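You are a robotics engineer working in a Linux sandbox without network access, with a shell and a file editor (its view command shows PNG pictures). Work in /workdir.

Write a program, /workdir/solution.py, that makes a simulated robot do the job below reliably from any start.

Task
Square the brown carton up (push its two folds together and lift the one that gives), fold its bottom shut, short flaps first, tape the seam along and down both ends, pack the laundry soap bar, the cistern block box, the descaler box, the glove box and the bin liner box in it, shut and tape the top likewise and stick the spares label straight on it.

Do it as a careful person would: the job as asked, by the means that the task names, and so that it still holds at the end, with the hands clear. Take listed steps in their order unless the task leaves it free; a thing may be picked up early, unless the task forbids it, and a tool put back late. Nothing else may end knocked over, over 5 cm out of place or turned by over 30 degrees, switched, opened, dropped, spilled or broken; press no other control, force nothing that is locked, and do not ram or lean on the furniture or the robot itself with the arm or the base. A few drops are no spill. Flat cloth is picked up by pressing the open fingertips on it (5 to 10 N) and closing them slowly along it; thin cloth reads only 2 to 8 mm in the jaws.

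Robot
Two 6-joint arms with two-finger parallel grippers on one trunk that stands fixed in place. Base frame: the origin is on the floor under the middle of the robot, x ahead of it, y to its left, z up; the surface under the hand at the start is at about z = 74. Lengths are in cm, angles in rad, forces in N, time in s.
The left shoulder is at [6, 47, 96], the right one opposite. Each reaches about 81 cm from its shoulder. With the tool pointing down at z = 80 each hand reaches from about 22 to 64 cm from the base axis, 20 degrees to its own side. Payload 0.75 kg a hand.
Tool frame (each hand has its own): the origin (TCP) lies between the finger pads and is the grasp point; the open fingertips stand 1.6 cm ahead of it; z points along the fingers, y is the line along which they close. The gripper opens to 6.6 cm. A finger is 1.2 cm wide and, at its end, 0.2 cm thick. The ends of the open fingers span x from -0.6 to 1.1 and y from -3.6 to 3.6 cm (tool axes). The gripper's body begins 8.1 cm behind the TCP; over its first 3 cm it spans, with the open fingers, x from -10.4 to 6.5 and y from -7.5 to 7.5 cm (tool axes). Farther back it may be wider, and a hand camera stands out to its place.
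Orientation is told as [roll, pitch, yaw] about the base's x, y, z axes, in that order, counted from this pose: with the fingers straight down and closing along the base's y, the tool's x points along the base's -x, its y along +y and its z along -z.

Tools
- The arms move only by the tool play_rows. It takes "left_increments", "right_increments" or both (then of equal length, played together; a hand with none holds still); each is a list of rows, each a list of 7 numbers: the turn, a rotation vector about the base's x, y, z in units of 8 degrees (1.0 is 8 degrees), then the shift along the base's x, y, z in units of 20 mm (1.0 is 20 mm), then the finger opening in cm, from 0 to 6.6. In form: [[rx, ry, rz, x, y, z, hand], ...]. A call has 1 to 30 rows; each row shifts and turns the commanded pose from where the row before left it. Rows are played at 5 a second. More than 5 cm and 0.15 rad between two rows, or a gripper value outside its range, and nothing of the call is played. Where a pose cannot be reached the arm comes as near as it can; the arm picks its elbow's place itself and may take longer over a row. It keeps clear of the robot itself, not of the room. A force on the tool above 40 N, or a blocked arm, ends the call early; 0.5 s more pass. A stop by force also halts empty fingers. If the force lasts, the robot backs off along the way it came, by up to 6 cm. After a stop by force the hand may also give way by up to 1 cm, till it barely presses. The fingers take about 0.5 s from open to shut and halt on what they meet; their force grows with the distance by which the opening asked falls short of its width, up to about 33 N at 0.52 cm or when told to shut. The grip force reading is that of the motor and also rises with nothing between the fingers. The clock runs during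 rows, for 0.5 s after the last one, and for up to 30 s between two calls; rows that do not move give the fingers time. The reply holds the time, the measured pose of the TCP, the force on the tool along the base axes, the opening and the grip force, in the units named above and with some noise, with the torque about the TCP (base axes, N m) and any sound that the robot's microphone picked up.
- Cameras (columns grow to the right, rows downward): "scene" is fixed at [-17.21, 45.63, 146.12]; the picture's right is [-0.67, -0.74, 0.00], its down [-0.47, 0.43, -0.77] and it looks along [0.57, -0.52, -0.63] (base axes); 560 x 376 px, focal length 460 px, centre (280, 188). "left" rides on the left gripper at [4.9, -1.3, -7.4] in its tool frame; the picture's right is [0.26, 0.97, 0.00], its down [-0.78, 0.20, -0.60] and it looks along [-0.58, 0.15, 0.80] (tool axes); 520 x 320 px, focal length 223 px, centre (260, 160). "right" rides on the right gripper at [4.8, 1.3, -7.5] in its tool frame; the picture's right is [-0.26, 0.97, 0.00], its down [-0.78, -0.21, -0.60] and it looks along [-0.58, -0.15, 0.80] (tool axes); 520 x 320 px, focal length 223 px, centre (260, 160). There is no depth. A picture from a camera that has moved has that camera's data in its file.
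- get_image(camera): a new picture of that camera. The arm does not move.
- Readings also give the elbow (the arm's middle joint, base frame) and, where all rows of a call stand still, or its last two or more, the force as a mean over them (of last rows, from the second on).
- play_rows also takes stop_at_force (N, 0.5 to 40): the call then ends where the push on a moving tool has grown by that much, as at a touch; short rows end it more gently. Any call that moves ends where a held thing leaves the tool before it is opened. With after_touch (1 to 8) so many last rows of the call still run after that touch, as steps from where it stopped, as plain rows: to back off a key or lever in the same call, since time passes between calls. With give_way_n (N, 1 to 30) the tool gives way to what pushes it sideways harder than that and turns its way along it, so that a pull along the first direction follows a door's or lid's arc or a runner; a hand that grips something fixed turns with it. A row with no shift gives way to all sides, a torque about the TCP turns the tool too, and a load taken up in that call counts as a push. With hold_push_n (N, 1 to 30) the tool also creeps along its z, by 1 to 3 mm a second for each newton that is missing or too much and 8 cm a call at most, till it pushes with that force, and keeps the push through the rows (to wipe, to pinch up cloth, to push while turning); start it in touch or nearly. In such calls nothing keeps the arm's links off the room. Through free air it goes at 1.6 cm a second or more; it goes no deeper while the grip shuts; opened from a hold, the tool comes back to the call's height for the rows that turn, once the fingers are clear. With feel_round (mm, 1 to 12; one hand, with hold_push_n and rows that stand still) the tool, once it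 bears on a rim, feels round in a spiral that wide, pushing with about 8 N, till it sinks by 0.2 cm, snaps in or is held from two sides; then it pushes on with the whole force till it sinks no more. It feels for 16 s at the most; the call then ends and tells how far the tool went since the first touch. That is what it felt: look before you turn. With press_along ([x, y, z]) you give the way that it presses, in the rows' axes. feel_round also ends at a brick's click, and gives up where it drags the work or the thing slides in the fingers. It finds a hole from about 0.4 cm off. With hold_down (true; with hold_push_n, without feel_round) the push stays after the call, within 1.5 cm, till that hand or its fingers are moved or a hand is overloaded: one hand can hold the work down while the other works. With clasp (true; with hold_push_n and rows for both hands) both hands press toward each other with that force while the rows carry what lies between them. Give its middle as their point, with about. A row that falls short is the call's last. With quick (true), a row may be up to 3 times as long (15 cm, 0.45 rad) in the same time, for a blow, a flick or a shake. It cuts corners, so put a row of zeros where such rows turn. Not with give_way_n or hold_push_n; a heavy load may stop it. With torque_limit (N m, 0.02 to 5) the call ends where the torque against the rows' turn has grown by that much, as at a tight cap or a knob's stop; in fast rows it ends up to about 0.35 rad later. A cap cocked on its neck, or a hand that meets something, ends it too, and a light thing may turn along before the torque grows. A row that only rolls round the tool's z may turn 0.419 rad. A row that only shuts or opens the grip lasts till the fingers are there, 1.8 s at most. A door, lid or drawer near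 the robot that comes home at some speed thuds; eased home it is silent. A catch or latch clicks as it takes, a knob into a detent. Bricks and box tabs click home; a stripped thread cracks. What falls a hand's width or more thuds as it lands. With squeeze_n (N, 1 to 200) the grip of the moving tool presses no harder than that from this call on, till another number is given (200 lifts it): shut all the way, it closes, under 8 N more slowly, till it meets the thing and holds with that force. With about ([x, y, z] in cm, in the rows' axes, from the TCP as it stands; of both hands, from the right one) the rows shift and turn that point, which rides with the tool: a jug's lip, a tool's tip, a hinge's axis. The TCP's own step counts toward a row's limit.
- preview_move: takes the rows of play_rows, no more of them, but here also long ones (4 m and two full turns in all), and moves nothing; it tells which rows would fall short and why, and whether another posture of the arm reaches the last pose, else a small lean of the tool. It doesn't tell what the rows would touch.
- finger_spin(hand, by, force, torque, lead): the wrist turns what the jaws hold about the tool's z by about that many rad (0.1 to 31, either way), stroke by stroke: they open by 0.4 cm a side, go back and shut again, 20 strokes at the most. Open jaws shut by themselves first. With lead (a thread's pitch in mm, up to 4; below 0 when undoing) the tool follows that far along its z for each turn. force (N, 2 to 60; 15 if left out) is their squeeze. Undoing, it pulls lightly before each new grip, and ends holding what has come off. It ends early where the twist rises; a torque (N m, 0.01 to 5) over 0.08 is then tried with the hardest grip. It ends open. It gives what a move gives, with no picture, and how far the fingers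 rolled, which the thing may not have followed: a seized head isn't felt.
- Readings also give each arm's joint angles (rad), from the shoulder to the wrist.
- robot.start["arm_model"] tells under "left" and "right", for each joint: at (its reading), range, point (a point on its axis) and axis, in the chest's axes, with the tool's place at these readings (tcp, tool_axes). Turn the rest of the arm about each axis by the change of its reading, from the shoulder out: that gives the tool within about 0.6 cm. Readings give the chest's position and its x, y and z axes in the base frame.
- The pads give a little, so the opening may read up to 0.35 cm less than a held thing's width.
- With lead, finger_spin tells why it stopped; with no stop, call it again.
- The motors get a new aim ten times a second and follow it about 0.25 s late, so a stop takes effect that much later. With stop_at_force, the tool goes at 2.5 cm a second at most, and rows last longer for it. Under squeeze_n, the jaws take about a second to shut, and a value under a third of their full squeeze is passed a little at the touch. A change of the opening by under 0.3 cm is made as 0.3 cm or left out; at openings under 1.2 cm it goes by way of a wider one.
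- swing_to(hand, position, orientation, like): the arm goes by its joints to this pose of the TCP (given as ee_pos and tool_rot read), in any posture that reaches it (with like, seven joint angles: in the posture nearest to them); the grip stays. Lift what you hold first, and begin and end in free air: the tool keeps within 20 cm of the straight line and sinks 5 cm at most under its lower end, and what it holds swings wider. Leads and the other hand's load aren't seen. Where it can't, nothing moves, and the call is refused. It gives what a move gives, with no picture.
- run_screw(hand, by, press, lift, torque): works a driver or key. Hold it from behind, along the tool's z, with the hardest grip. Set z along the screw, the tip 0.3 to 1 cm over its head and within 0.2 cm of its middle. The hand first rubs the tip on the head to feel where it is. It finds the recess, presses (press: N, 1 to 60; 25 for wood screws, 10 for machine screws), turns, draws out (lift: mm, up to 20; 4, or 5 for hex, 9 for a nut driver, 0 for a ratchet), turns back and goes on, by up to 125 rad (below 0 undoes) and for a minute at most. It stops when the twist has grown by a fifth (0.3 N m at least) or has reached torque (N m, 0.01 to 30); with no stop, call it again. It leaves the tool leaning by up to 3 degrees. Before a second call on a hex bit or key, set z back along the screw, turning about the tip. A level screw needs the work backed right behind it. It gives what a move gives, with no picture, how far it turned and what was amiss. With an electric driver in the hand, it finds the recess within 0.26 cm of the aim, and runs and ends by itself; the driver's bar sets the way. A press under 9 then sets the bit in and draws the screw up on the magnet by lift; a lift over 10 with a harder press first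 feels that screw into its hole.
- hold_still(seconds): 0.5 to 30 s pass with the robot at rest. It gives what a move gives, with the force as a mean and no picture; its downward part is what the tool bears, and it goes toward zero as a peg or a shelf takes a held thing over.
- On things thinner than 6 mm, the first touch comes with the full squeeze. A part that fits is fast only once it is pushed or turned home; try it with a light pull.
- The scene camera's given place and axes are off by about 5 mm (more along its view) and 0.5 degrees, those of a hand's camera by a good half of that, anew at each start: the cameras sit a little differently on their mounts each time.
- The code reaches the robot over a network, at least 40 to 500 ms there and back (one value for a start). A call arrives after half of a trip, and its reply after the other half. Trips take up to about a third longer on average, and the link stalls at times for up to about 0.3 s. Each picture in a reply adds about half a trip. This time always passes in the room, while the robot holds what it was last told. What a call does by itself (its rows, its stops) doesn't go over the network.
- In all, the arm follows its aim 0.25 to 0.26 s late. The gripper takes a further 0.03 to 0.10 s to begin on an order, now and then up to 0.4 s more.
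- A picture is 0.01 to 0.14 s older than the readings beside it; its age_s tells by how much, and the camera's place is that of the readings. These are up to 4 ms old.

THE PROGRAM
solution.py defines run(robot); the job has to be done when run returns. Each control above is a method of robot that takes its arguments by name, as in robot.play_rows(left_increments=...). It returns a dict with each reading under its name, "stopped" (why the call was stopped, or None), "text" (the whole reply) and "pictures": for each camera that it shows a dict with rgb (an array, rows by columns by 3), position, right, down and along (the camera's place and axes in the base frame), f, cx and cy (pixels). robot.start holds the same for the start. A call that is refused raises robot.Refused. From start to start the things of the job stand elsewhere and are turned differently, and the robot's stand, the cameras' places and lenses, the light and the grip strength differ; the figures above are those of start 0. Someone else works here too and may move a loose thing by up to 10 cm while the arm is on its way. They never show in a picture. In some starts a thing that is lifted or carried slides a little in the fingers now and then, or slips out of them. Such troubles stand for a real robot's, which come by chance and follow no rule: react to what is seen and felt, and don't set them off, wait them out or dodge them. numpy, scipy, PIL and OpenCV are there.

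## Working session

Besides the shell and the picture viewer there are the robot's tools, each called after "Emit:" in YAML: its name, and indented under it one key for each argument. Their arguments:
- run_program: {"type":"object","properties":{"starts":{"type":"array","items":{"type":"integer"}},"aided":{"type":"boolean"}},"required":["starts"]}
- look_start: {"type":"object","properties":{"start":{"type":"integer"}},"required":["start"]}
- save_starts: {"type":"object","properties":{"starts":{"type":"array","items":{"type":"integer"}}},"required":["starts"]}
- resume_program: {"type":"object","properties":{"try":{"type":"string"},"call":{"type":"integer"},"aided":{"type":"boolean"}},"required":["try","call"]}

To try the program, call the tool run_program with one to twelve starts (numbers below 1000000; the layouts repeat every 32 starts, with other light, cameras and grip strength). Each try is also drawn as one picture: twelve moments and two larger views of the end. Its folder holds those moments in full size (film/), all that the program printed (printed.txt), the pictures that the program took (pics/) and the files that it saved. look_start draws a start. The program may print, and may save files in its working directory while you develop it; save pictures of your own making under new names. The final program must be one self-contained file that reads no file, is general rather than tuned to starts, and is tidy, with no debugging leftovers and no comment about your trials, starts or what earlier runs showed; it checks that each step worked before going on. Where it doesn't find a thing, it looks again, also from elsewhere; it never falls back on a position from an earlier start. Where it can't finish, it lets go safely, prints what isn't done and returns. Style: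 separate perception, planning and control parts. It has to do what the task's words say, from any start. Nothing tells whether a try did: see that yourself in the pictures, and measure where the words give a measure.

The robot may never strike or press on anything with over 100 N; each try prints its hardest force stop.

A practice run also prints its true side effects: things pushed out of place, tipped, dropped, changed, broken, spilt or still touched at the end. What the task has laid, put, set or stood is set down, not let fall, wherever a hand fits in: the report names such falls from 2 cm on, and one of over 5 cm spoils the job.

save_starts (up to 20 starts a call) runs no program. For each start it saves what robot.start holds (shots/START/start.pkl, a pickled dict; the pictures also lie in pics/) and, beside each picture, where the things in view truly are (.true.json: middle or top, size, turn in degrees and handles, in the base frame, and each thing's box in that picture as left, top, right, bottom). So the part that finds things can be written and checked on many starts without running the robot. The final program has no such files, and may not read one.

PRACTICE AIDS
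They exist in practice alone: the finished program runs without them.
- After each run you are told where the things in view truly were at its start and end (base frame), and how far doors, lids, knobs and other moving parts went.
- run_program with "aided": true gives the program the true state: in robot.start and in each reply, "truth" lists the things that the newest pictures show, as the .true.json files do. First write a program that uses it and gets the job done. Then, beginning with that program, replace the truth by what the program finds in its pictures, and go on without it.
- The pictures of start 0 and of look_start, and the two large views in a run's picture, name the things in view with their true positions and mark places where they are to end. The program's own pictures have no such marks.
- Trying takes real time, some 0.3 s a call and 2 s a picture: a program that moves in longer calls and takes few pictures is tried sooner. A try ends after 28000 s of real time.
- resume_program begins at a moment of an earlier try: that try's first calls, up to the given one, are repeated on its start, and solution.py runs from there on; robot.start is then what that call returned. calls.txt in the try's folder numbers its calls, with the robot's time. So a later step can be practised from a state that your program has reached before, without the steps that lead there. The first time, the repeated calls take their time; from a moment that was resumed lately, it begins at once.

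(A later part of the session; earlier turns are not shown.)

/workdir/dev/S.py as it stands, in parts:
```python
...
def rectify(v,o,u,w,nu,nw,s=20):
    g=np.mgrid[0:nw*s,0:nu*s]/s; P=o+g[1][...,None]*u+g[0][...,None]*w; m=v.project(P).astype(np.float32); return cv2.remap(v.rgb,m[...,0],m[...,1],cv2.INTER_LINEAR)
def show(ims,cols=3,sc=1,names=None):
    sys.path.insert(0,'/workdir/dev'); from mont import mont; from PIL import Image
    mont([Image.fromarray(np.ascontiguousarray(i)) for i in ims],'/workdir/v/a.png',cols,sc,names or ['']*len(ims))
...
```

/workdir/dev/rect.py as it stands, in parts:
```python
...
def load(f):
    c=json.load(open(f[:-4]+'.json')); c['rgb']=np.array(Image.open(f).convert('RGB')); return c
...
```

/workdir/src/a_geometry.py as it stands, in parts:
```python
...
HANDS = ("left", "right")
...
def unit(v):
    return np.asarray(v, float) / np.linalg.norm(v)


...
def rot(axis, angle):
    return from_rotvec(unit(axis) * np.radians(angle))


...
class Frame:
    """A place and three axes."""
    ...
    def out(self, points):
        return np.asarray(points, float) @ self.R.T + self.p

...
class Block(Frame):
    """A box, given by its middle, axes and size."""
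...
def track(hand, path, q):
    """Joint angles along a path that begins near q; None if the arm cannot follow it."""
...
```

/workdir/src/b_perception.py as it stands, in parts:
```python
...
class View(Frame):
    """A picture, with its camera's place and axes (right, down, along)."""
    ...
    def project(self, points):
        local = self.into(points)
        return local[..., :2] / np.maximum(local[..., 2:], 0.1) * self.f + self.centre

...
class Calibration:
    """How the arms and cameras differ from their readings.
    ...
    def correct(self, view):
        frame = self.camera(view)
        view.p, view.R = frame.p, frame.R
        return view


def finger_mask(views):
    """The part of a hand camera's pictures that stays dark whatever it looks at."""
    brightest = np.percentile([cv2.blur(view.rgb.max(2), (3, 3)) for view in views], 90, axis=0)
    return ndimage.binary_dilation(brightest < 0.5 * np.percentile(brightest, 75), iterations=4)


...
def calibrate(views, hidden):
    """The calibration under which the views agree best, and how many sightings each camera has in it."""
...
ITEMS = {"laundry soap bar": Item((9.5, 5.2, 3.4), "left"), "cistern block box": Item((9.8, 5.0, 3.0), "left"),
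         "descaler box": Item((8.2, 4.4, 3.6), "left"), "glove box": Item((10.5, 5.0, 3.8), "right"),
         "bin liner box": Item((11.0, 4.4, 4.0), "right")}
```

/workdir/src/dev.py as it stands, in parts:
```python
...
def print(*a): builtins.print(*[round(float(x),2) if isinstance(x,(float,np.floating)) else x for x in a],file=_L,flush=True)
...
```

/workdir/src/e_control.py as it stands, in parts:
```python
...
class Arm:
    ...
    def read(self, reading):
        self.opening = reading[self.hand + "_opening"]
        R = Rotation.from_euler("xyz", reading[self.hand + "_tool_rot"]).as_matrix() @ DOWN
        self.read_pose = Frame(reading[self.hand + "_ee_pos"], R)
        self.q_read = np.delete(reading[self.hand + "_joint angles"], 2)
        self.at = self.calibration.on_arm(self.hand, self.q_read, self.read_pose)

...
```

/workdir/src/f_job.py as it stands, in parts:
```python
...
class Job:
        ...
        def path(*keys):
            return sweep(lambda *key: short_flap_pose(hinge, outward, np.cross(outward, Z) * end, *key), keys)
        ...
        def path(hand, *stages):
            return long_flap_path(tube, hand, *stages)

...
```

Emit:
run_program:
  starts: [5,8,13,20,25,29,16,31]
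  aided: true

```text
start 5: the program ran to its end; ended at 126 s after 54 calls; force stops 0; side effects: none; picture: runs/087_start5/film.png
truly, at the start (base frame, cm): brown carton middle [39.0, 8.6, 74.2], turned -94.0 degrees; laundry soap bar middle [37.9, 29.2, 75.7], turned -54.0 degrees; brown carton inside top [34.3, 8.9, 82.8], turned -94.0 degrees; cistern block box middle [34.4, 43.8, 75.5], turned 100.0 degrees; descaler box middle [51.8, 50.2, 75.8], turned -159.0 degrees; glove box middle [36.4, -30.1, 75.9], turned -22.0 degrees; bin liner box middle [50.3, -24.5, 76.0], turned 33.0 degrees; spares label middle [54.0, 34.2, 81.5], turned -86.0 degrees; brown carton back wall middle [37.9, -8.4, 75.2], turned to 178.0 degrees (shut 90.0, open 0.0); brown carton back bottom flap middle [28.3, -7.7, 75.2], turned to 0.0 degrees (shut 90.0, open 0.0); brown carton back top flap middle [47.5, -9.0, 75.2], turned to 0.0 degrees (shut 90.0, open 0.0); brown carton front bottom flap middle [29.4, 9.2, 74.2], turned to 0.0 degrees (shut 90.0, open 0.0); brown carton left wall middle [39.2, 12.1, 74.9], turned to 2.0 degrees (shut 90.0, open 0.0); brown carton left bottom flap middle [30.0, 12.7, 74.9], turned to 0.0 degrees (shut 90.0, open 0.0); brown carton front top flap middle [48.6, 7.9, 74.2], turned to 0.0 degrees (shut 90.0, open 0.0); label feeder middle [56.6, 34.4, 77.7], turned -86.0 degrees
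truly, at the end (base frame, cm): laundry soap bar middle [37.9, 29.2, 75.7], turned -54.0 degrees; brown carton inside top [34.3, 8.9, 82.8], turned -94.0 degrees; cistern block box middle [34.4, 43.8, 75.5], turned 100.0 degrees; descaler box middle [51.8, 50.2, 75.8], turned -159.0 degrees; glove box middle [36.4, -30.1, 75.9], turned -22.0 degrees; bin liner box middle [50.3, -24.5, 76.0], turned 33.0 degrees; spares label middle [54.0, 34.2, 81.5], turned -86.0 degrees; red tape gun middle [48.2, -43.5, 76.9], turned -2.0 degrees; label feeder middle [56.6, 34.4, 77.7], turned -86.0 degrees; brown carton left bottom flap middle [30.0, 12.7, 74.9], turned to 0.0 degrees (shut 90.0, open 0.0)
truly, parts that move: brown carton back wall turns from 90 (shut) to 0 (open) degrees: 178 at the start, 178 to 178 on the way, 178 at the end; brown carton back bottom flap turns from 90 (shut) to 0 (open) degrees: 0 at the start, 0 to 0 on the way, 0 at the end; brown carton back top flap turns from 90 (shut) to 0 (open) degrees: 0 at the start, 0 to 0 on the way, 0 at the end; brown carton front bottom flap turns from 90 (shut) to 0 (open) degrees: 0 at the start, 0 to 0 on the way, 0 at the end; brown carton left wall turns from 90 (shut) to 0 (open) degrees: 2 at the start, 2 to 2 on the way, 2 at the end; brown carton left bottom flap turns from 90 (shut) to 0 (open) degrees: 0 at the start, 0 to 0 on the way, 0 at the end; brown carton front top flap turns from 90 (shut) to 0 (open) degrees: 0 at the start, 0 to 0 on the way, 0 at the end; brown carton left top flap turns from 90 (shut) to 0 (open) degrees: 0 at the start, 0 to 0 on the way, 0 at the end

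start 8: the program ran to its end; ended at 131 s after 54 calls; force stops 0; side effects: none; picture: runs/087_start8/film.png
truly, at the start (base frame, cm): laundry soap bar middle [28.2, 11.0, 75.7], turned -3.0 degrees; brown carton inside top [26.2, -8.6, 82.8], turned -87.0 degrees; cistern block box middle [30.3, 23.2, 75.5], turned -144.0 degrees; descaler box middle [50.2, 34.2, 75.8], turned -35.0 degrees; glove box middle [35.3, -41.9, 75.9], turned 177.0 degrees; bin liner box middle [54.9, -29.4, 76.0], turned 117.0 degrees; spares label middle [52.1, 20.2, 81.5], turned -92.0 degrees; brown carton back top flap middle [41.4, -24.9, 75.2], turned to 0.0 degrees (shut 90.0, open 0.0); brown carton back wall middle [31.8, -25.4, 75.2], turned to 178.0 degrees (shut 90.0, open 0.0); brown carton right top flap middle [41.2, -28.4, 74.5], turned to -0.0 degrees (shut 90.0, open 0.0); brown carton left wall middle [30.8, -4.9, 74.9], turned to 2.0 degrees (shut 90.0, open 0.0); brown carton left top flap middle [40.0, -4.4, 74.9], turned to 0.0 degrees (shut 90.0, open 0.0); brown carton right wall middle [31.9, -28.9, 74.5], turned to 2.0 degrees (shut 90.0, open 0.0); brown carton front top flap middle [40.6, -7.9, 74.2], turned to 0.0 degrees (shut 90.0, open 0.0); brown carton back bottom flap middle [22.1, -25.8, 75.2], turned to 0.0 degrees (shut 90.0, open 0.0); brown carton left bottom flap middle [21.5, -5.3, 74.9], turned to 0.0 degrees (shut 90.0, open 0.0)
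truly, at the end (base frame, cm): laundry soap bar middle [28.2, 11.0, 75.7], turned -3.0 degrees; brown carton inside top [26.2, -8.6, 82.8], turned -87.0 degrees; cistern block box middle [30.3, 23.2, 75.5], turned -144.0 degrees; glove box middle [35.3, -41.9, 75.9], turned 177.0 degrees; bin liner box middle [54.9, -29.4, 76.0], turned 117.0 degrees; spares label middle [52.1, 20.2, 81.5], turned -92.0 degrees; red tape gun middle [43.4, -58.8, 76.9], turned 4.0 degrees; brown carton right wall middle [31.9, -28.9, 74.5], turned to 2.0 degrees (shut 90.0, open 0.0); brown carton right bottom flap middle [22.7, -29.3, 74.5], turned to -0.0 degrees (shut 90.0, open 0.0); brown carton back wall middle [31.8, -25.4, 75.2], turned to 178.0 degrees (shut 90.0, open 0.0); brown carton back bottom flap middle [22.1, -25.8, 75.2], turned to 0.0 degrees (shut 90.0, open 0.0); brown carton right top flap middle [41.2, -28.4, 74.5], turned to -0.0 degrees (shut 90.0, open 0.0); brown carton back top flap middle [41.4, -24.9, 75.2], turned to 0.0 degrees (shut 90.0, open 0.0); label feeder middle [54.7, 20.1, 77.7], turned -92.0 degrees
truly, parts that move: brown carton back top flap turns from 90 (shut) to 0 (open) degrees: 0 at the start, 0 to 0 on the way, 0 at the end; brown carton back wall turns from 90 (shut) to 0 (open) degrees: 178 at the start, 178 to 178 on the way, 178 at the end; brown carton right top flap turns from 90 (shut) to 0 (open) degrees: -0 at the start, -0 to -0 on the way, -0 at the end; brown carton left wall turns from 90 (shut) to 0 (open) degrees: 2 at the start, 2 to 2 on the way, 2 at the end; brown carton left top flap turns from 90 (shut) to 0 (open) degrees: 0 at the start, 0 to 0 on the way, 0 at the end; brown carton right wall turns from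 90 (shut) to 0 (open) degrees: 2 at the start, 2 to 2 on the way, 2 at the end; brown carton front top flap turns from 90 (shut) to 0 (open) degrees: 0 at the start, 0 to 0 on the way, 0 at the end; brown carton back bottom flap turns from 90 (shut) to 0 (open) degrees: 0 at the start, 0 to 0 on the way, 0 at the end

start 13: the program ran to its end; ended at 135 s after 54 calls; force stops 0; side effects: none; picture: runs/087_start13/film.png
truly, at the start (base frame, cm): laundry soap bar middle [50.8, 20.6, 75.7], turned -175.0 degrees; brown carton inside top [39.0, 0.3, 82.8], turned -95.0 degrees; cistern block box middle [53.3, 31.7, 75.5], turned 3.0 degrees; descaler box middle [41.0, 39.2, 75.8], turned 173.0 degrees; glove box middle [43.3, -32.2, 75.9], turned -3.0 degrees; bin liner box middle [58.6, -32.6, 76.0], turned 1.0 degrees; spares label middle [65.0, 26.9, 81.5], turned -97.0 degrees; brown carton back bottom flap middle [32.8, -16.2, 75.2], turned to 0.0 degrees (shut 90.0, open 0.0); brown carton back wall middle [42.4, -17.0, 75.2], turned to 178.0 degrees (shut 90.0, open 0.0); brown carton front bottom flap middle [34.1, 0.7, 74.2], turned to 0.0 degrees (shut 90.0, open 0.0); brown carton left bottom flap middle [34.8, 4.2, 74.9], turned to 0.0 degrees (shut 90.0, open 0.0); brown carton left wall middle [44.0, 3.4, 74.9], turned to 2.0 degrees (shut 90.0, open 0.0); brown carton back top flap middle [52.0, -17.8, 75.2], turned to 0.0 degrees (shut 90.0, open 0.0); brown carton front top flap middle [53.3, -0.8, 74.2], turned to 0.0 degrees (shut 90.0, open 0.0); brown carton left top flap middle [53.2, 2.7, 74.9], turned to 0.0 degrees (shut 90.0, open 0.0)
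truly, at the end (base frame, cm): brown carton middle [43.7, -0.1, 74.2], turned -95.0 degrees; laundry soap bar middle [50.8, 20.6, 75.7], turned -175.0 degrees; brown carton inside top [39.0, 0.3, 82.8], turned -95.0 degrees; cistern block box middle [53.3, 31.7, 75.5], turned 3.0 degrees; descaler box middle [41.0, 39.2, 75.8], turned 173.0 degrees; glove box middle [43.3, -32.2, 75.9], turned -3.0 degrees; bin liner box middle [58.6, -32.6, 76.0], turned 1.0 degrees; spares label middle [65.0, 26.9, 81.5], turned -97.0 degrees; brown carton right bottom flap middle [32.9, -19.8, 74.5], turned to -0.0 degrees (shut 90.0, open 0.0); red tape gun middle [58.3, -48.3, 76.9], turned -20.0 degrees; brown carton back bottom flap middle [32.8, -16.2, 75.2], turned to 0.0 degrees (shut 90.0, open 0.0); brown carton back wall middle [42.4, -17.0, 75.2], turned to 178.0 degrees (shut 90.0, open 0.0)
truly, parts that move: brown carton back bottom flap turns from 90 (shut) to 0 (open) degrees: 0 at the start, 0 to 0 on the way, 0 at the end; brown carton back wall turns from 90 (shut) to 0 (open) degrees: 178 at the start, 178 to 178 on the way, 178 at the end; brown carton front bottom flap turns from 90 (shut) to 0 (open) degrees: 0 at the start, 0 to 0 on the way, 0 at the end; brown carton left bottom flap turns from 90 (shut) to 0 (open) degrees: 0 at the start, 0 to 0 on the way, 0 at the end; brown carton left wall turns from 90 (shut) to 0 (open) degrees: 2 at the start, 2 to 2 on the way, 2 at the end; brown carton back top flap turns from 90 (shut) to 0 (open) degrees: 0 at the start, 0 to 0 on the way, 0 at the end; brown carton front top flap turns from 90 (shut) to 0 (open) degrees: 0 at the start, 0 to 0 on the way, 0 at the end; brown carton left top flap turns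 from 90 (shut) to 0 (open) degrees: 0 at the start, 0 to 0 on the way, 0 at the end

start 20: the program ran to its end; ended at 123 s after 54 calls; force stops 0; side effects: none; picture: runs/087_start20/film.png
truly, at the start (base frame, cm): brown carton middle [35.0, -0.4, 74.2], turned -101.0 degrees; laundry soap bar middle [31.8, 22.2, 75.7], turned -26.0 degrees; brown carton inside top [30.3, 0.5, 82.8], turned -101.0 degrees; cistern block box middle [27.4, 36.3, 75.5], turned 111.0 degrees; descaler box middle [38.1, 44.2, 75.8], turned -16.0 degrees; glove box middle [33.3, -33.5, 75.9], turned -20.0 degrees; bin liner box middle [61.3, -32.0, 76.0], turned 21.0 degrees; spares label middle [50.6, 23.2, 81.5], turned -58.0 degrees; label feeder middle [52.8, 24.6, 77.7], turned -58.0 degrees; brown carton left wall middle [35.6, 3.1, 74.9], turned to 2.0 degrees (shut 90.0, open 0.0); brown carton left top flap middle [44.7, 1.4, 74.9], turned to 0.0 degrees (shut 90.0, open 0.0); brown carton left bottom flap middle [26.5, 4.8, 74.9], turned to 0.0 degrees (shut 90.0, open 0.0); brown carton front top flap middle [44.4, -2.2, 74.2], turned to 0.0 degrees (shut 90.0, open 0.0); brown carton back bottom flap middle [22.4, -15.3, 75.2], turned to 0.0 degrees (shut 90.0, open 0.0); brown carton back wall middle [31.9, -17.1, 75.2], turned to 178.0 degrees (shut 90.0, open 0.0); brown carton front bottom flap middle [25.5, 1.4, 74.2], turned to 0.0 degrees (shut 90.0, open 0.0)
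truly, at the end (base frame, cm): brown carton middle [35.0, -0.4, 74.2], turned -101.0 degrees; laundry soap bar middle [31.8, 22.2, 75.7], turned -26.0 degrees; brown carton inside top [30.3, 0.5, 82.8], turned -101.0 degrees; cistern block box middle [27.4, 36.3, 75.5], turned 111.0 degrees; descaler box middle [38.1, 44.2, 75.8], turned -16.0 degrees; glove box middle [33.3, -33.5, 75.9], turned -20.0 degrees; bin liner box middle [61.3, -32.0, 76.0], turned 21.0 degrees; spares label middle [50.6, 23.2, 81.5], turned -58.0 degrees; red tape gun middle [42.7, -49.0, 76.9], turned -8.0 degrees; brown carton right top flap middle [40.3, -22.2, 74.5], turned to -0.0 degrees (shut 90.0, open 0.0); label feeder middle [52.8, 24.6, 77.7], turned -58.0 degrees; brown carton back wall middle [31.9, -17.1, 75.2], turned to 178.0 degrees (shut 90.0, open 0.0); brown carton back top flap middle [41.3, -18.9, 75.2], turned to 0.0 degrees (shut 90.0, open 0.0); brown carton back bottom flap middle [22.4, -15.3, 75.2], turned to 0.0 degrees (shut 90.0, open 0.0)
truly, parts that move: brown carton left wall turns from 90 (shut) to 0 (open) degrees: 2 at the start, 2 to 2 on the way, 2 at the end; brown carton left top flap turns from 90 (shut) to 0 (open) degrees: 0 at the start, 0 to 0 on the way, 0 at the end; brown carton left bottom flap turns from 90 (shut) to 0 (open) degrees: 0 at the start, 0 to 0 on the way, 0 at the end; brown carton front top flap turns from 90 (shut) to 0 (open) degrees: 0 at the start, 0 to 0 on the way, 0 at the end; brown carton back bottom flap turns from 90 (shut) to 0 (open) degrees: 0 at the start, 0 to 0 on the way, 0 at the end; brown carton back wall turns from 90 (shut) to 0 (open) degrees: 178 at the start, 178 to 178 on the way, 178 at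 the end; brown carton front bottom flap turns from 90 (shut) to 0 (open) degrees: 0 at the start, 0 to 0 on the way, 0 at the end; brown carton back top flap turns from 90 (shut) to 0 (open) degrees: 0 at the start, 0 to 0 on the way, 0 at the end

start 25: the program ran to its end; ended at 123 s after 54 calls; force stops 0; side effects: none; picture: runs/087_start25/film.png
truly, at the start (base frame, cm): laundry soap bar middle [30.0, 10.5, 75.7], turned -2.0 degrees; brown carton inside top [48.8, -3.2, 82.8], turned -177.0 degrees; cistern block box middle [27.9, 18.9, 75.5], turned 166.0 degrees; descaler box middle [32.2, 35.5, 75.8], turned -151.0 degrees; glove box middle [30.0, -42.8, 75.9], turned 1.0 degrees; bin liner box middle [42.8, -37.8, 76.0], turned 51.0 degrees; spares label middle [47.0, 18.0, 81.5], turned -90.0 degrees; brown carton back top flap middle [32.5, -18.3, 75.2], turned to 0.0 degrees (shut 90.0, open 0.0); brown carton back wall middle [32.1, -8.7, 75.2], turned to 178.0 degrees (shut 90.0, open 0.0); brown carton right top flap middle [29.0, -18.1, 74.5], turned to -0.0 degrees (shut 90.0, open 0.0); brown carton back bottom flap middle [31.6, 1.0, 75.2], turned to 0.0 degrees (shut 90.0, open 0.0); brown carton front top flap middle [49.5, -17.5, 74.2], turned to 0.0 degrees (shut 90.0, open 0.0); brown carton left top flap middle [53.0, -17.0, 74.9], turned to 0.0 degrees (shut 90.0, open 0.0); brown carton left wall middle [52.5, -7.7, 74.9], turned to 2.0 degrees (shut 90.0, open 0.0); brown carton front bottom flap middle [48.6, 1.7, 74.2], turned to 0.0 degrees (shut 90.0, open 0.0); brown carton left bottom flap middle [52.1, 1.5, 74.9], turned to 0.0 degrees (shut 90.0, open 0.0)
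truly, at the end (base frame, cm): laundry soap bar middle [30.0, 10.5, 75.7], turned -2.0 degrees; brown carton inside top [48.8, -3.2, 82.8], turned -177.0 degrees; cistern block box middle [27.9, 18.9, 75.5], turned 166.0 degrees; descaler box middle [32.2, 35.5, 75.8], turned -151.0 degrees; glove box middle [30.0, -42.8, 75.9], turned 1.0 degrees; bin liner box middle [42.8, -37.8, 76.0], turned 51.0 degrees; spares label middle [47.0, 18.0, 81.5], turned -90.0 degrees; red tape gun middle [40.9, -54.6, 76.9], turned 2.0 degrees; brown carton back top flap middle [32.5, -18.3, 75.2], turned to 0.0 degrees (shut 90.0, open 0.0); brown carton right top flap middle [29.0, -18.1, 74.5], turned to -0.0 degrees (shut 90.0, open 0.0); label feeder middle [49.6, 18.0, 77.7], turned -90.0 degrees
truly, parts that move: brown carton back top flap turns from 90 (shut) to 0 (open) degrees: 0 at the start, 0 to 0 on the way, 0 at the end; brown carton back wall turns from 90 (shut) to 0 (open) degrees: 178 at the start, 178 to 178 on the way, 178 at the end; brown carton right top flap turns from 90 (shut) to 0 (open) degrees: -0 at the start, -0 to -0 on the way, -0 at the end; brown carton back bottom flap turns from 90 (shut) to 0 (open) degrees: 0 at the start, 0 to 0 on the way, 0 at the end; brown carton front top flap turns from 90 (shut) to 0 (open) degrees: 0 at the start, 0 to 0 on the way, 0 at the end; brown carton left top flap turns from 90 (shut) to 0 (open) degrees: 0 at the start, 0 to 0 on the way, 0 at the end; brown carton left wall turns from 90 (shut) to 0 (open) degrees: 2 at the start, 2 to 2 on the way, 2 at the end; brown carton front bottom flap turns from 90 (shut) to 0 (open) degrees: 0 at the start, 0 to 0 on the way, 0 at the end

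start 29: the program ran to its end; ended at 131 s after 54 calls; force stops 0; side effects: none; picture: runs/087_start29/film.png
truly, at the start (base frame, cm): laundry soap bar middle [44.3, 12.4, 75.7], turned -33.0 degrees; brown carton inside top [40.5, -7.0, 82.8], turned -92.0 degrees; cistern block box middle [34.6, 14.7, 75.5], turned 89.0 degrees; descaler box middle [39.9, 26.8, 75.8], turned 166.0 degrees; glove box middle [32.3, -41.8, 75.9], turned -16.0 degrees; bin liner box middle [51.0, -41.8, 76.0], turned 2.0 degrees; spares label middle [59.5, 14.8, 81.5], turned -69.0 degrees; brown carton back bottom flap middle [35.0, -23.9, 75.2], turned to 0.0 degrees (shut 90.0, open 0.0); brown carton back wall middle [44.7, -24.2, 75.2], turned to 178.0 degrees (shut 90.0, open 0.0); brown carton front bottom flap middle [35.6, -6.9, 74.2], turned to 0.0 degrees (shut 90.0, open 0.0); brown carton left bottom flap middle [36.1, -3.4, 74.9], turned to 0.0 degrees (shut 90.0, open 0.0); brown carton left wall middle [45.3, -3.7, 74.9], turned to 2.0 degrees (shut 90.0, open 0.0); brown carton back top flap middle [54.3, -24.5, 75.2], turned to 0.0 degrees (shut 90.0, open 0.0); brown carton front top flap middle [54.9, -7.5, 74.2], turned to 0.0 degrees (shut 90.0, open 0.0); brown carton left top flap middle [54.6, -4.0, 74.9], turned to 0.0 degrees (shut 90.0, open 0.0); carton leaflet middle [71.0, -17.3, 87.3], turned -91.0 degrees
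truly, at the end (base frame, cm): brown carton middle [45.2, -7.2, 74.2], turned -92.0 degrees; laundry soap bar middle [44.3, 12.4, 75.7], turned -33.0 degrees; brown carton inside top [40.5, -7.0, 82.8], turned -92.0 degrees; cistern block box middle [34.6, 14.7, 75.5], turned 89.0 degrees; descaler box middle [39.9, 26.8, 75.8], turned 166.0 degrees; glove box middle [32.3, -41.8, 75.9], turned -16.0 degrees; bin liner box middle [51.0, -41.8, 76.0], turned 2.0 degrees; spares label middle [59.5, 14.8, 81.5], turned -69.0 degrees; brown carton right bottom flap middle [35.3, -27.4, 74.5], turned to -0.0 degrees (shut 90.0, open 0.0); red tape gun middle [48.4, -58.5, 76.9], turned 21.0 degrees; brown carton back bottom flap middle [35.0, -23.9, 75.2], turned to 0.0 degrees (shut 90.0, open 0.0); brown carton back wall middle [44.7, -24.2, 75.2], turned to 178.0 degrees (shut 90.0, open 0.0); brown carton back top flap middle [54.3, -24.5, 75.2], turned to 0.0 degrees (shut 90.0, open 0.0)
truly, parts that move: brown carton back bottom flap turns from 90 (shut) to 0 (open) degrees: 0 at the start, 0 to 0 on the way, 0 at the end; brown carton back wall turns from 90 (shut) to 0 (open) degrees: 178 at the start, 178 to 178 on the way, 178 at the end; brown carton front bottom flap turns from 90 (shut) to 0 (open) degrees: 0 at the start, 0 to 0 on the way, 0 at the end; brown carton left bottom flap turns from 90 (shut) to 0 (open) degrees: 0 at the start, 0 to 0 on the way, 0 at the end; brown carton left wall turns from 90 (shut) to 0 (open) degrees: 2 at the start, 2 to 2 on the way, 2 at the end; brown carton back top flap turns from 90 (shut) to 0 (open) degrees: 0 at the start, 0 to 0 on the way, 0 at the end; brown carton front top flap turns from 90 (shut) to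 0 (open) degrees: 0 at the start, 0 to 0 on the way, 0 at the end; brown carton left top flap turns from 90 (shut) to 0 (open) degrees: 0 at the start, 0 to 0 on the way, 0 at the end

start 16: the program ran to its end; ended at 124 s after 54 calls; force stops 0; side effects: none; picture: runs/087_start16/film.png
truly, at the start (base frame, cm): brown carton middle [49.5, -14.8, 74.2], turned -99.0 degrees; laundry soap bar middle [40.3, 4.0, 75.7], turned -179.0 degrees; brown carton inside top [44.8, -14.1, 82.8], turned -99.0 degrees; cistern block box middle [58.8, 28.7, 75.5], turned -158.0 degrees; descaler box middle [37.9, 13.5, 75.8], turned 30.0 degrees; glove box middle [42.0, -47.4, 75.9], turned -8.0 degrees; bin liner box middle [60.6, -48.6, 76.0], turned -9.0 degrees; spares label middle [54.4, 9.3, 81.5], turned -83.0 degrees; brown carton back wall middle [46.8, -31.6, 75.2], turned to 178.0 degrees (shut 90.0, open 0.0); brown carton back top flap middle [56.3, -33.1, 75.2], turned to 0.0 degrees (shut 90.0, open 0.0); brown carton back bottom flap middle [37.3, -30.1, 75.2], turned to 0.0 degrees (shut 90.0, open 0.0); brown carton front top flap middle [59.0, -16.3, 74.2], turned to 0.0 degrees (shut 90.0, open 0.0); red tape gun middle [55.5, -60.8, 76.9], turned 4.0 degrees; brown carton left wall middle [50.0, -11.4, 74.9], turned to 2.0 degrees (shut 90.0, open 0.0); brown carton front bottom flap middle [39.9, -13.3, 74.2], turned to 0.0 degrees (shut 90.0, open 0.0); brown carton left top flap middle [59.1, -12.8, 74.9], turned to 0.0 degrees (shut 90.0, open 0.0)
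truly, at the end (base frame, cm): brown carton middle [49.5, -14.8, 74.2], turned -99.0 degrees; laundry soap bar middle [40.3, 4.0, 75.7], turned -179.0 degrees; brown carton inside top [44.8, -14.1, 82.8], turned -99.0 degrees; cistern block box middle [58.8, 28.7, 75.5], turned -158.0 degrees; descaler box middle [37.9, 13.5, 75.8], turned 30.0 degrees; glove box middle [42.0, -47.4, 75.9], turned -8.0 degrees; bin liner box middle [60.6, -48.6, 76.0], turned -9.0 degrees; spares label middle [54.4, 9.3, 81.5], turned -83.0 degrees; brown carton back bottom flap middle [37.3, -30.1, 75.2], turned to 0.0 degrees (shut 90.0, open 0.0); brown carton back wall middle [46.8, -31.6, 75.2], turned to 178.0 degrees (shut 90.0, open 0.0); red tape gun middle [55.5, -60.8, 76.9], turned 4.0 degrees; brown carton back top flap middle [56.3, -33.1, 75.2], turned to 0.0 degrees (shut 90.0, open 0.0)
truly, parts that move: brown carton back wall turns from 90 (shut) to 0 (open) degrees: 178 at the start, 178 to 178 on the way, 178 at the end; brown carton back top flap turns from 90 (shut) to 0 (open) degrees: 0 at the start, 0 to 0 on the way, 0 at the end; brown carton back bottom flap turns from 90 (shut) to 0 (open) degrees: 0 at the start, 0 to 0 on the way, 0 at the end; brown carton front top flap turns from 90 (shut) to 0 (open) degrees: 0 at the start, 0 to 0 on the way, 0 at the end; brown carton left wall turns from 90 (shut) to 0 (open) degrees: 2 at the start, 2 to 2 on the way, 2 at the end; brown carton front bottom flap turns from 90 (shut) to 0 (open) degrees: 0 at the start, 0 to 0 on the way, 0 at the end; brown carton left top flap turns from 90 (shut) to 0 (open) degrees: 0 at the start, 0 to 0 on the way, 0 at the end; brown carton left bottom flap turns from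 90 (shut) to 0 (open) degrees: 0 at the start, 0 to 0 on the way, 0 at the end

start 31: the program ran to its end; ended at 127 s after 54 calls; force stops 0; side effects: none; picture: runs/087_start31/film.png
truly, at the start (base frame, cm): brown carton middle [41.7, -13.7, 74.2], turned -71.0 degrees; laundry soap bar middle [27.6, 5.6, 75.7], turned 171.0 degrees; brown carton inside top [37.3, -15.3, 82.8], turned -71.0 degrees; cistern block box middle [36.3, 14.5, 75.5], turned 8.0 degrees; descaler box middle [29.6, 26.5, 75.8], turned 168.0 degrees; glove box middle [28.8, -43.4, 75.9], turned 29.0 degrees; bin liner box middle [49.4, -48.8, 76.0], turned 22.0 degrees; spares label middle [50.5, 9.1, 81.5], turned -94.0 degrees; brown carton back bottom flap middle [38.3, -32.9, 75.2], turned to 0.0 degrees (shut 90.0, open 0.0); brown carton back wall middle [47.4, -29.7, 75.2], turned to 178.0 degrees (shut 90.0, open 0.0); brown carton right bottom flap middle [39.9, -36.1, 74.5], turned to -0.0 degrees (shut 90.0, open 0.0); brown carton right wall middle [48.6, -33.1, 74.5], turned to 2.0 degrees (shut 90.0, open 0.0); brown carton front bottom flap middle [32.6, -16.9, 74.2], turned to 0.0 degrees (shut 90.0, open 0.0); brown carton left bottom flap middle [31.8, -13.5, 74.9], turned to 0.0 degrees (shut 90.0, open 0.0); brown carton back top flap middle [56.5, -26.5, 75.2], turned to 0.0 degrees (shut 90.0, open 0.0); brown carton left wall middle [40.6, -10.4, 74.9], turned to 2.0 degrees (shut 90.0, open 0.0)
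truly, at the end (base frame, cm): brown carton middle [41.7, -13.7, 74.2], turned -71.0 degrees; laundry soap bar middle [27.6, 5.6, 75.7], turned 171.0 degrees; brown carton inside top [37.3, -15.3, 82.8], turned -71.0 degrees; cistern block box middle [36.3, 14.5, 75.5], turned 8.0 degrees; descaler box middle [29.6, 26.5, 75.8], turned 168.0 degrees; glove box middle [28.8, -43.4, 75.9], turned 29.0 degrees; bin liner box middle [49.4, -48.8, 76.0], turned 22.0 degrees; spares label middle [50.5, 9.1, 81.5], turned -94.0 degrees; brown carton right bottom flap middle [39.9, -36.1, 74.5], turned to -0.0 degrees (shut 90.0, open 0.0); brown carton back bottom flap middle [38.3, -32.9, 75.2], turned to 0.0 degrees (shut 90.0, open 0.0); red tape gun middle [38.2, -63.4, 76.9], turned 9.0 degrees; brown carton right wall middle [48.6, -33.1, 74.5], turned to 2.0 degrees (shut 90.0, open 0.0); brown carton back wall middle [47.4, -29.7, 75.2], turned to 178.0 degrees (shut 90.0, open 0.0); brown carton front bottom flap middle [32.6, -16.9, 74.2], turned to 0.0 degrees (shut 90.0, open 0.0); brown carton right top flap middle [57.3, -29.9, 74.5], turned to -0.0 degrees (shut 90.0, open 0.0); brown carton left bottom flap middle [31.8, -13.5, 74.9], turned to 0.0 degrees (shut 90.0, open 0.0)
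truly, parts that move: brown carton back bottom flap turns from 90 (shut) to 0 (open) degrees: 0 at the start, 0 to 0 on the way, 0 at the end; brown carton back wall turns from 90 (shut) to 0 (open) degrees: 178 at the start, 178 to 178 on the way, 178 at the end; brown carton right bottom flap turns from 90 (shut) to 0 (open) degrees: -0 at the start, -0 to -0 on the way, -0 at the end; brown carton right wall turns from 90 (shut) to 0 (open) degrees: 2 at the start, 2 to 2 on the way, 2 at the end; brown carton front bottom flap turns from 90 (shut) to 0 (open) degrees: 0 at the start, 0 to 0 on the way, 0 at the end; brown carton left bottom flap turns from 90 (shut) to 0 (open) degrees: 0 at the start, 0 to 0 on the way, 0 at the end; brown carton back top flap turns from 90 (shut) to 0 (open) degrees: 0 at the start, 0 to 0 on the way, 0 at the end; brown carton left wall turns from 90 (shut) to 0 (open) degrees: 2 at the start, 2 to 2 on the way, 2 at the end
```

```bash
cd /workdir && cat runs/087_*/log.txt | sort | uniq -c | sort -rn | head -8; cat >> dev/S.py <<'E'
def survey(s):
    """calibrated survey views, truth, calibration, track points"""
    f=sorted(glob.glob(f'/workdir/runs/*_start{s}/views.pkl'))[-1]; D,T=pickle.load(open(f,'rb')); V=[View(n,p,q) for n,q,p in D]
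    hid={h:finger_mask([v for v in V if v.name==h]) for h in HANDS}
    if not os.path.exists(f+'.cal'):
        t=time.time(); C,n,tr,miss=calibrate(V,hid); print(s,n,'t',round(time.time()-t,1),'median miss',np.median(miss).round(2),np.bincount(tr.owner[miss<1]))
        for h in HANDS: print('  ',h,np.degrees(C.offset[h]),C.foot[h],C.mount[h].p)
        pickle.dump(({k:(m.p,m.R) for k,m in C.mount.items()},C.foot,C.offset,tr.points[np.unique(tr.track[miss<1])]),open(f+'.cal','wb'))
    m,foot,off,pts=pickle.load(open(f+'.cal','rb')); C=Calibration(); C.mount={k:Frame(*a) for k,a in m.items()}; C.foot,C.offset=foot,off
    for v in V: v.hidden=hid.get(v.name)
    return [C.correct(v) for v in V],T,C,pts
SURV=sorted({int(f.split('start')[1].split('/')[0]) for f in glob.glob('/workdir/runs/*/views.pkl')})
E
python3 - <<'E'
exec(open('/workdir/dev/S.py').read())
ims=[];nm=[]
for s in SURV:
    V,T,C,pts=survey(s)
    if s in (5,8,20,25,13,29):
        R=[v for v in V if v.name=='right']; L=[v for v in V if v.name=='left']
        ims+=[cv2.resize(V[0].rgb,(476,320)),L[2].rgb[::-1,::-1],R[1].rgb[::-1,::-1]]; nm+=[str(s)]*3
show(ims,3,.9,nm)
E
```

```text
      8 right [49.8  -8.34 95.56] the right arm finds no way to where it has to go
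3 {'left': np.int64(2961), 'right': np.int64(2060)} t 19.3 median miss 0.66 [238 279 346 431 419 299 257 349 251 330 303 176 242 171 208 375 285 300]
   left [-0.52 -0.14  0.51  1.17  0.68  0.34] [-0.06 -0.01 -0.01] [ 0.04 -0.08  0.58]
   right [ 1.04  0.04  0.47 -2.62  1.08  1.62] [0.48 0.02 0.01] [-0.05  0.03  0.21]
5 {'left': np.int64(1247), 'right': np.int64(2262)} t 11.5 median miss 0.55 [189  71 112 124 118  72  46  38 192 194 135 145  90 159 203 199 279 275 104 398 211 344]
   left [-0.6   0.1  -0.45  2.16  2.43 -4.75] [-0.01  0.06 -0.04] [ 0.26  0.17 -0.05]
   right [-0.05  0.15 -0.1   0.13  2.38 -1.29] [ 0.14 -0.    0.04] [ 0.08 -0.05 -0.04]
8 {'left': np.int64(3140), 'right': np.int64(1758)} t 16.4 median miss 0.51 [204 130 126 200 177 317 362 297 417 306 477 331 122 263 196  86 140  76 177 328  94 276]
   left [-0.11  0.04  0.06  0.98 -1.97  0.2 ] [-0.23  0.17 -0.02] [-0.14  0.13 -0.14]
   right [-1.08  0.17 -0.32  2.81  0.36  2.01] [ 0.07 -0.23  0.02] [-0.18 -0.   -0.33]
10 {'left': np.int64(1811), 'right': np.int64(1874)} t 12.3 median miss 0.6 [260  80 125 222 153 172 236 295 300 228 251 208 215 126 264 316 188 306]
   left [-1.53 -0.09 -0.4   4.38  2.31 -3.69] [ 0.1   0.39 -0.06] [-0.1  -0.03 -0.41]
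   right [-0.95 -0.15  0.24  3.32 -0.51 -0.76] [-0.33 -0.12  0.06] [-0.16 -0.06 -0.15]
13 {'left': np.int64(3432), 'right': np.int64(1648)} t 18.1 median miss 0.55 [166 224 241 289 253 318 186 307 464 346 422 382  87 173 218 167 126  57 152 287 187 194]
   left [ 0.02 -0.11 -0.05  0.23  0.34  1.15] [ 0.33 -0.   -0.03] [ 0.09 -0.19  0.21]
   right [-1.2  -0.08 -0.22  3.24 -0.41  0.93] [-0.19 -0.24  0.03] [-0.24  0.11  0.1 ]
16 {'left': np.int64(2636), 'right': np.int64(1043)} t 11.1 median miss 0.53 [278  54 119 215 187 305 216 207 447 296 329 261  37 152  46  88  84  81 175 152  86 142]
   left [-0.54 -0.03 -0.35  2.65  0.19  0.39] [0.13 0.04 0.05] [0.27 0.14 0.37]
   right [ 1.1   0.21 -0.12 -4.89  0.3  -0.42] [-0.09  0.03 -0.04] [-0.15  0.03 -0.11]
17 {'left': np.int64(1469), 'right': np.int64(1240)} t 7.7 median miss 0.54 [296  32 130 201 167 178 218 155 191 197 147 150  90 137 116 278 112 210]
   left [ 0.14  0.19 -0.43 -0.48  1.42  0.71] [0.26 0.01 0.01] [ 0.27 -0.12  0.41]
   right [ 0.46  0.04 -0.18 -1.06 -0.27 -3.03] [-0.06  0.01  0.  ] [-0.14  0.17  0.03]
20 {'left': np.int64(3219), 'right': np.int64(1727)} t 19.7 median miss 0.52 [146 101 195 199 204 339 351 319 454 252 362 443  26 171 167 186  75  61 173 378 197 293]
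   left [ 0.35 -0.29 -0.02 -1.73  0.15  0.29] [ 0.15 -0.13  0.  ] [-0.2   0.07 -0.08]
   right [ 0.39 -0.13 -0.47 -0.66 -0.2  -1.17] [ 0.    0.01 -0.  ] [-0.22 -0.1  -0.78]
25 {'left': np.int64(3229), 'right': np.int64(2448)} t 26.0 median miss 0.8 [314  12  69 183 223 342 361 439 482 336 508 274 179 330 302 204 252 113 264 312 184 308]
   left [-1.2   0.07 -0.5   4.07 -0.95 -0.71] [-0.22  0.24 -0.01] [ 0.15  0.18 -0.47]
   right [-0.34 -0.1   0.22  0.73 -0.48 -2.95] [ 0.11 -0.02  0.01] [-0.28  0.17  0.11]
29 {'left': np.int64(3302), 'right': np.int64(2564)} t 24.4 median miss 0.66 [113  18 151 244 178 382 308 375 418 368 429 431  67 300 199 189 236 207 389 341 249 387]
   left [-1.05  0.14 -0.05  4.11 -1.27 -1.33] [0.16 0.03 0.16] [0.04 0.03 0.07]
   right [ 0.66  0.01 -0.11 -2.8  -0.74  0.1 ] [-0.17 -0.12 -0.17] [0.01 0.34 0.4 ]
31 {'left': np.int64(2916), 'right': np.int64(2203)} t 24.8 median miss 0.91 [270  27 101 179 261 331 299 264 497 357 332 268  84 206 210 176 160 199 274 348 220 326]
   left [-0.78  0.07 -0.61  2.45 -1.09 -1.29] [-0.15  0.19 -0.05] [ 0.18  0.29 -0.17]
   right [-0.14 -0.06  0.05  0.17 -0.52 -4.21] [ 0.34 -0.03  0.05] [-0.04 -0.07  0.01]
```

View /workdir/v/a.png

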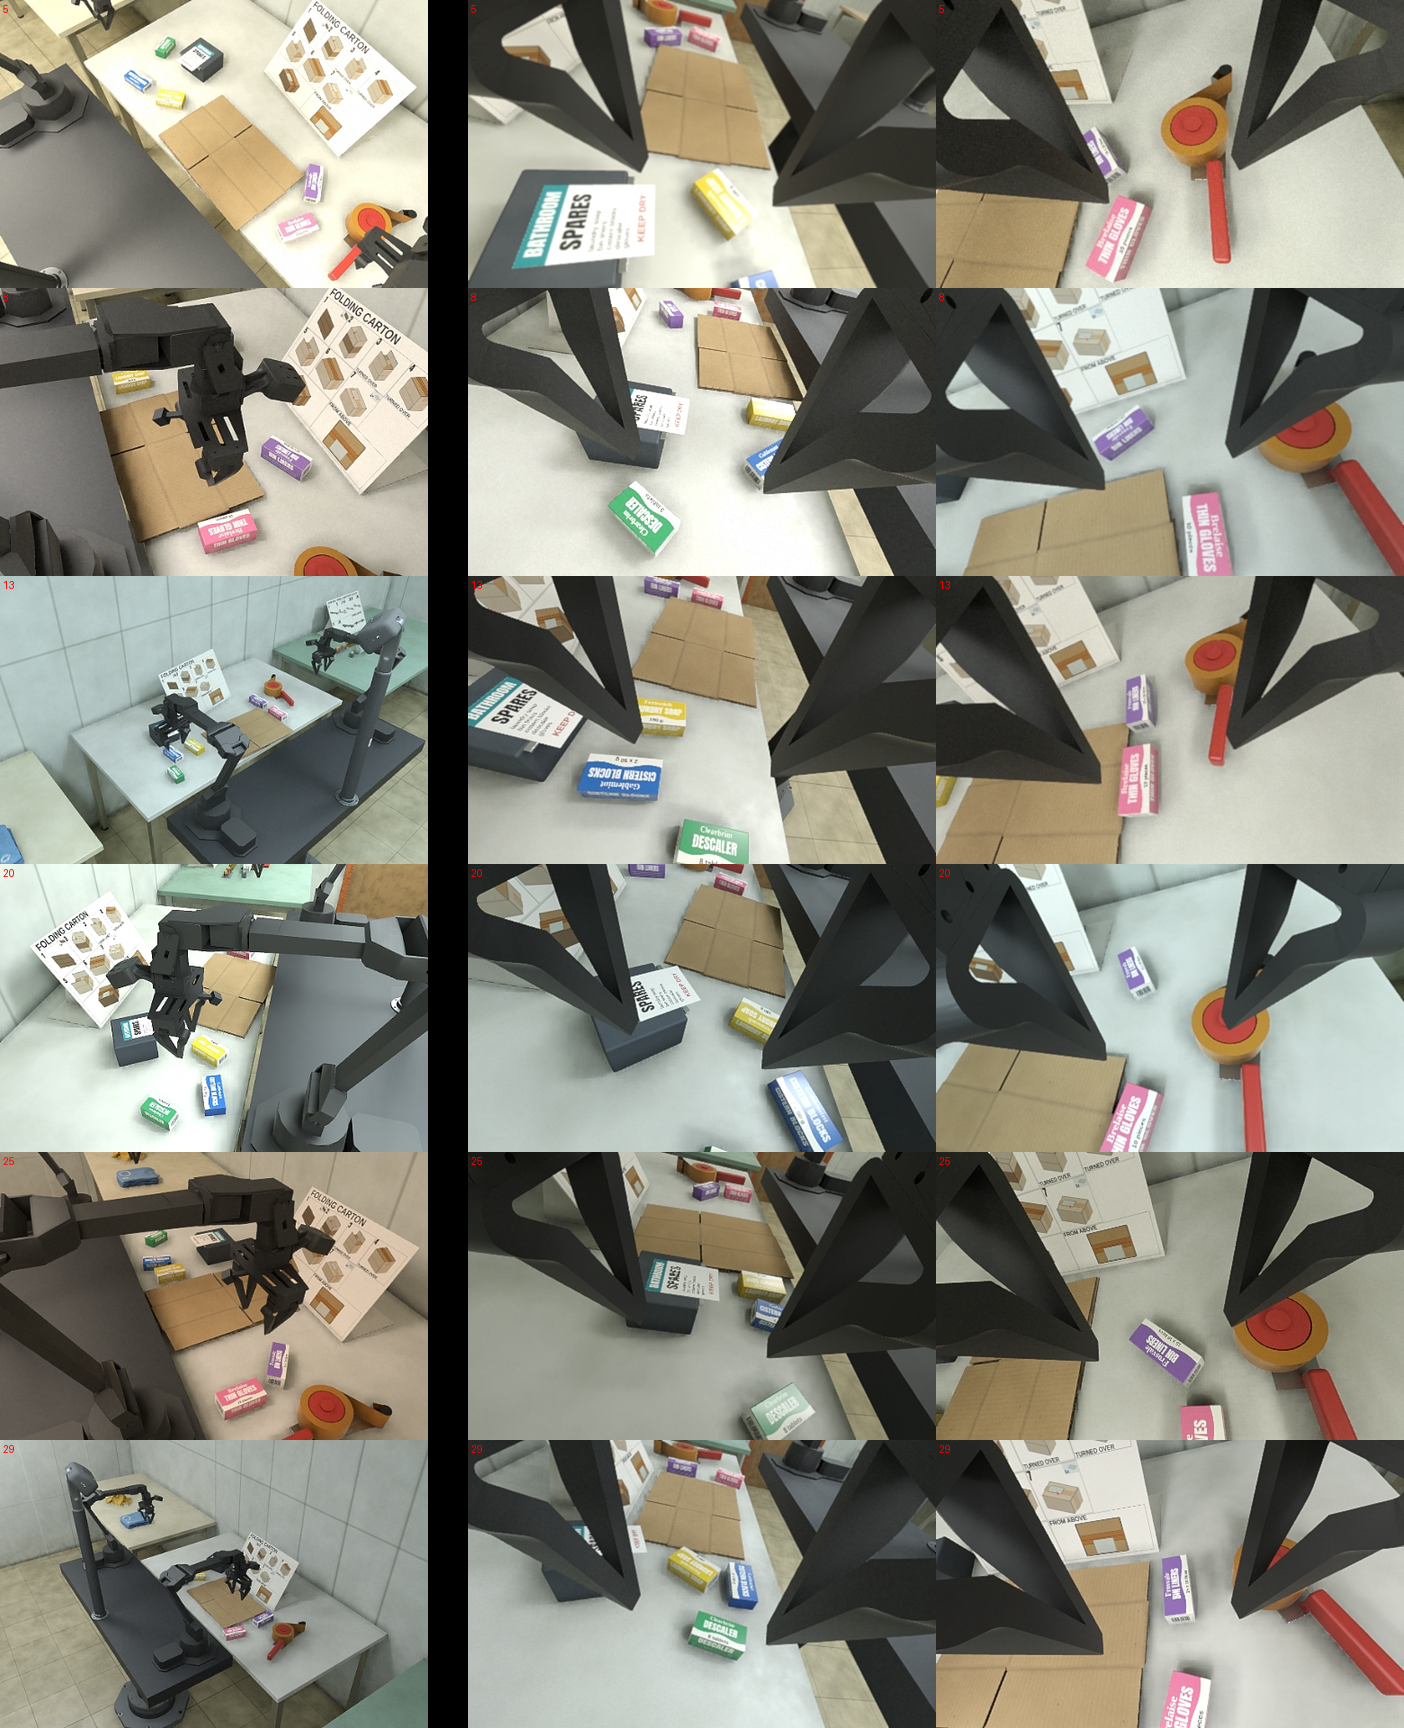

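```bash
cd /workdir && python3 - <<'E'
exec(open('/workdir/dev/S.py').read())
rows=[]
for name,it in ITEMS.items():
    row=[]
    for s in (13,29):
        V,T,C,pts=survey(s); t=T[name]; B=Block(t['centre'],rot(Z,t['yaw']),t['size']); L,W,H=B.size
        faces=[((-L/2,W/2,H/2),X,-Y,L,W),((-L/2,-W/2,H/2),X,-Z,L,H),((L/2,W/2,H/2),-X,-Z,L,H),((L/2,-W/2,H/2),Y,-Z,W,H),((-L/2,W/2,H/2),-Y,-Z,W,H)]
        for o,u,w,a,b in faces:
            o=B.out(o);u=B.R@u;w=B.R@w;n=np.cross(w,u);c=o+u*a/2+w*b/2
            def good(v):
                px=v.project([o,o+u*a,o+w*b,o+u*a+w*b,c]).astype(int)
                if v.name=='scene' or (px<0).any() or (px>=(520,320)).any() or v.hidden[px[:,1],px[:,0]].any(): return -1
                return unit(v.p-c)@n/np.linalg.norm(v.p-c)
            v=max(V,key=good); im=rectify(v,o-u-w,u,w,13 if a>6 else 7,7,14); cv2.rectangle(im,(14,14),(int(14+a*14),int(14+b*14)),(255,0,0)); row.append(im*(good(v)>0.004))
    rows.append(np.hstack(row))
show([np.vstack(rows).astype(np.uint8)],1,1)
E
```

```text
(no output)
```

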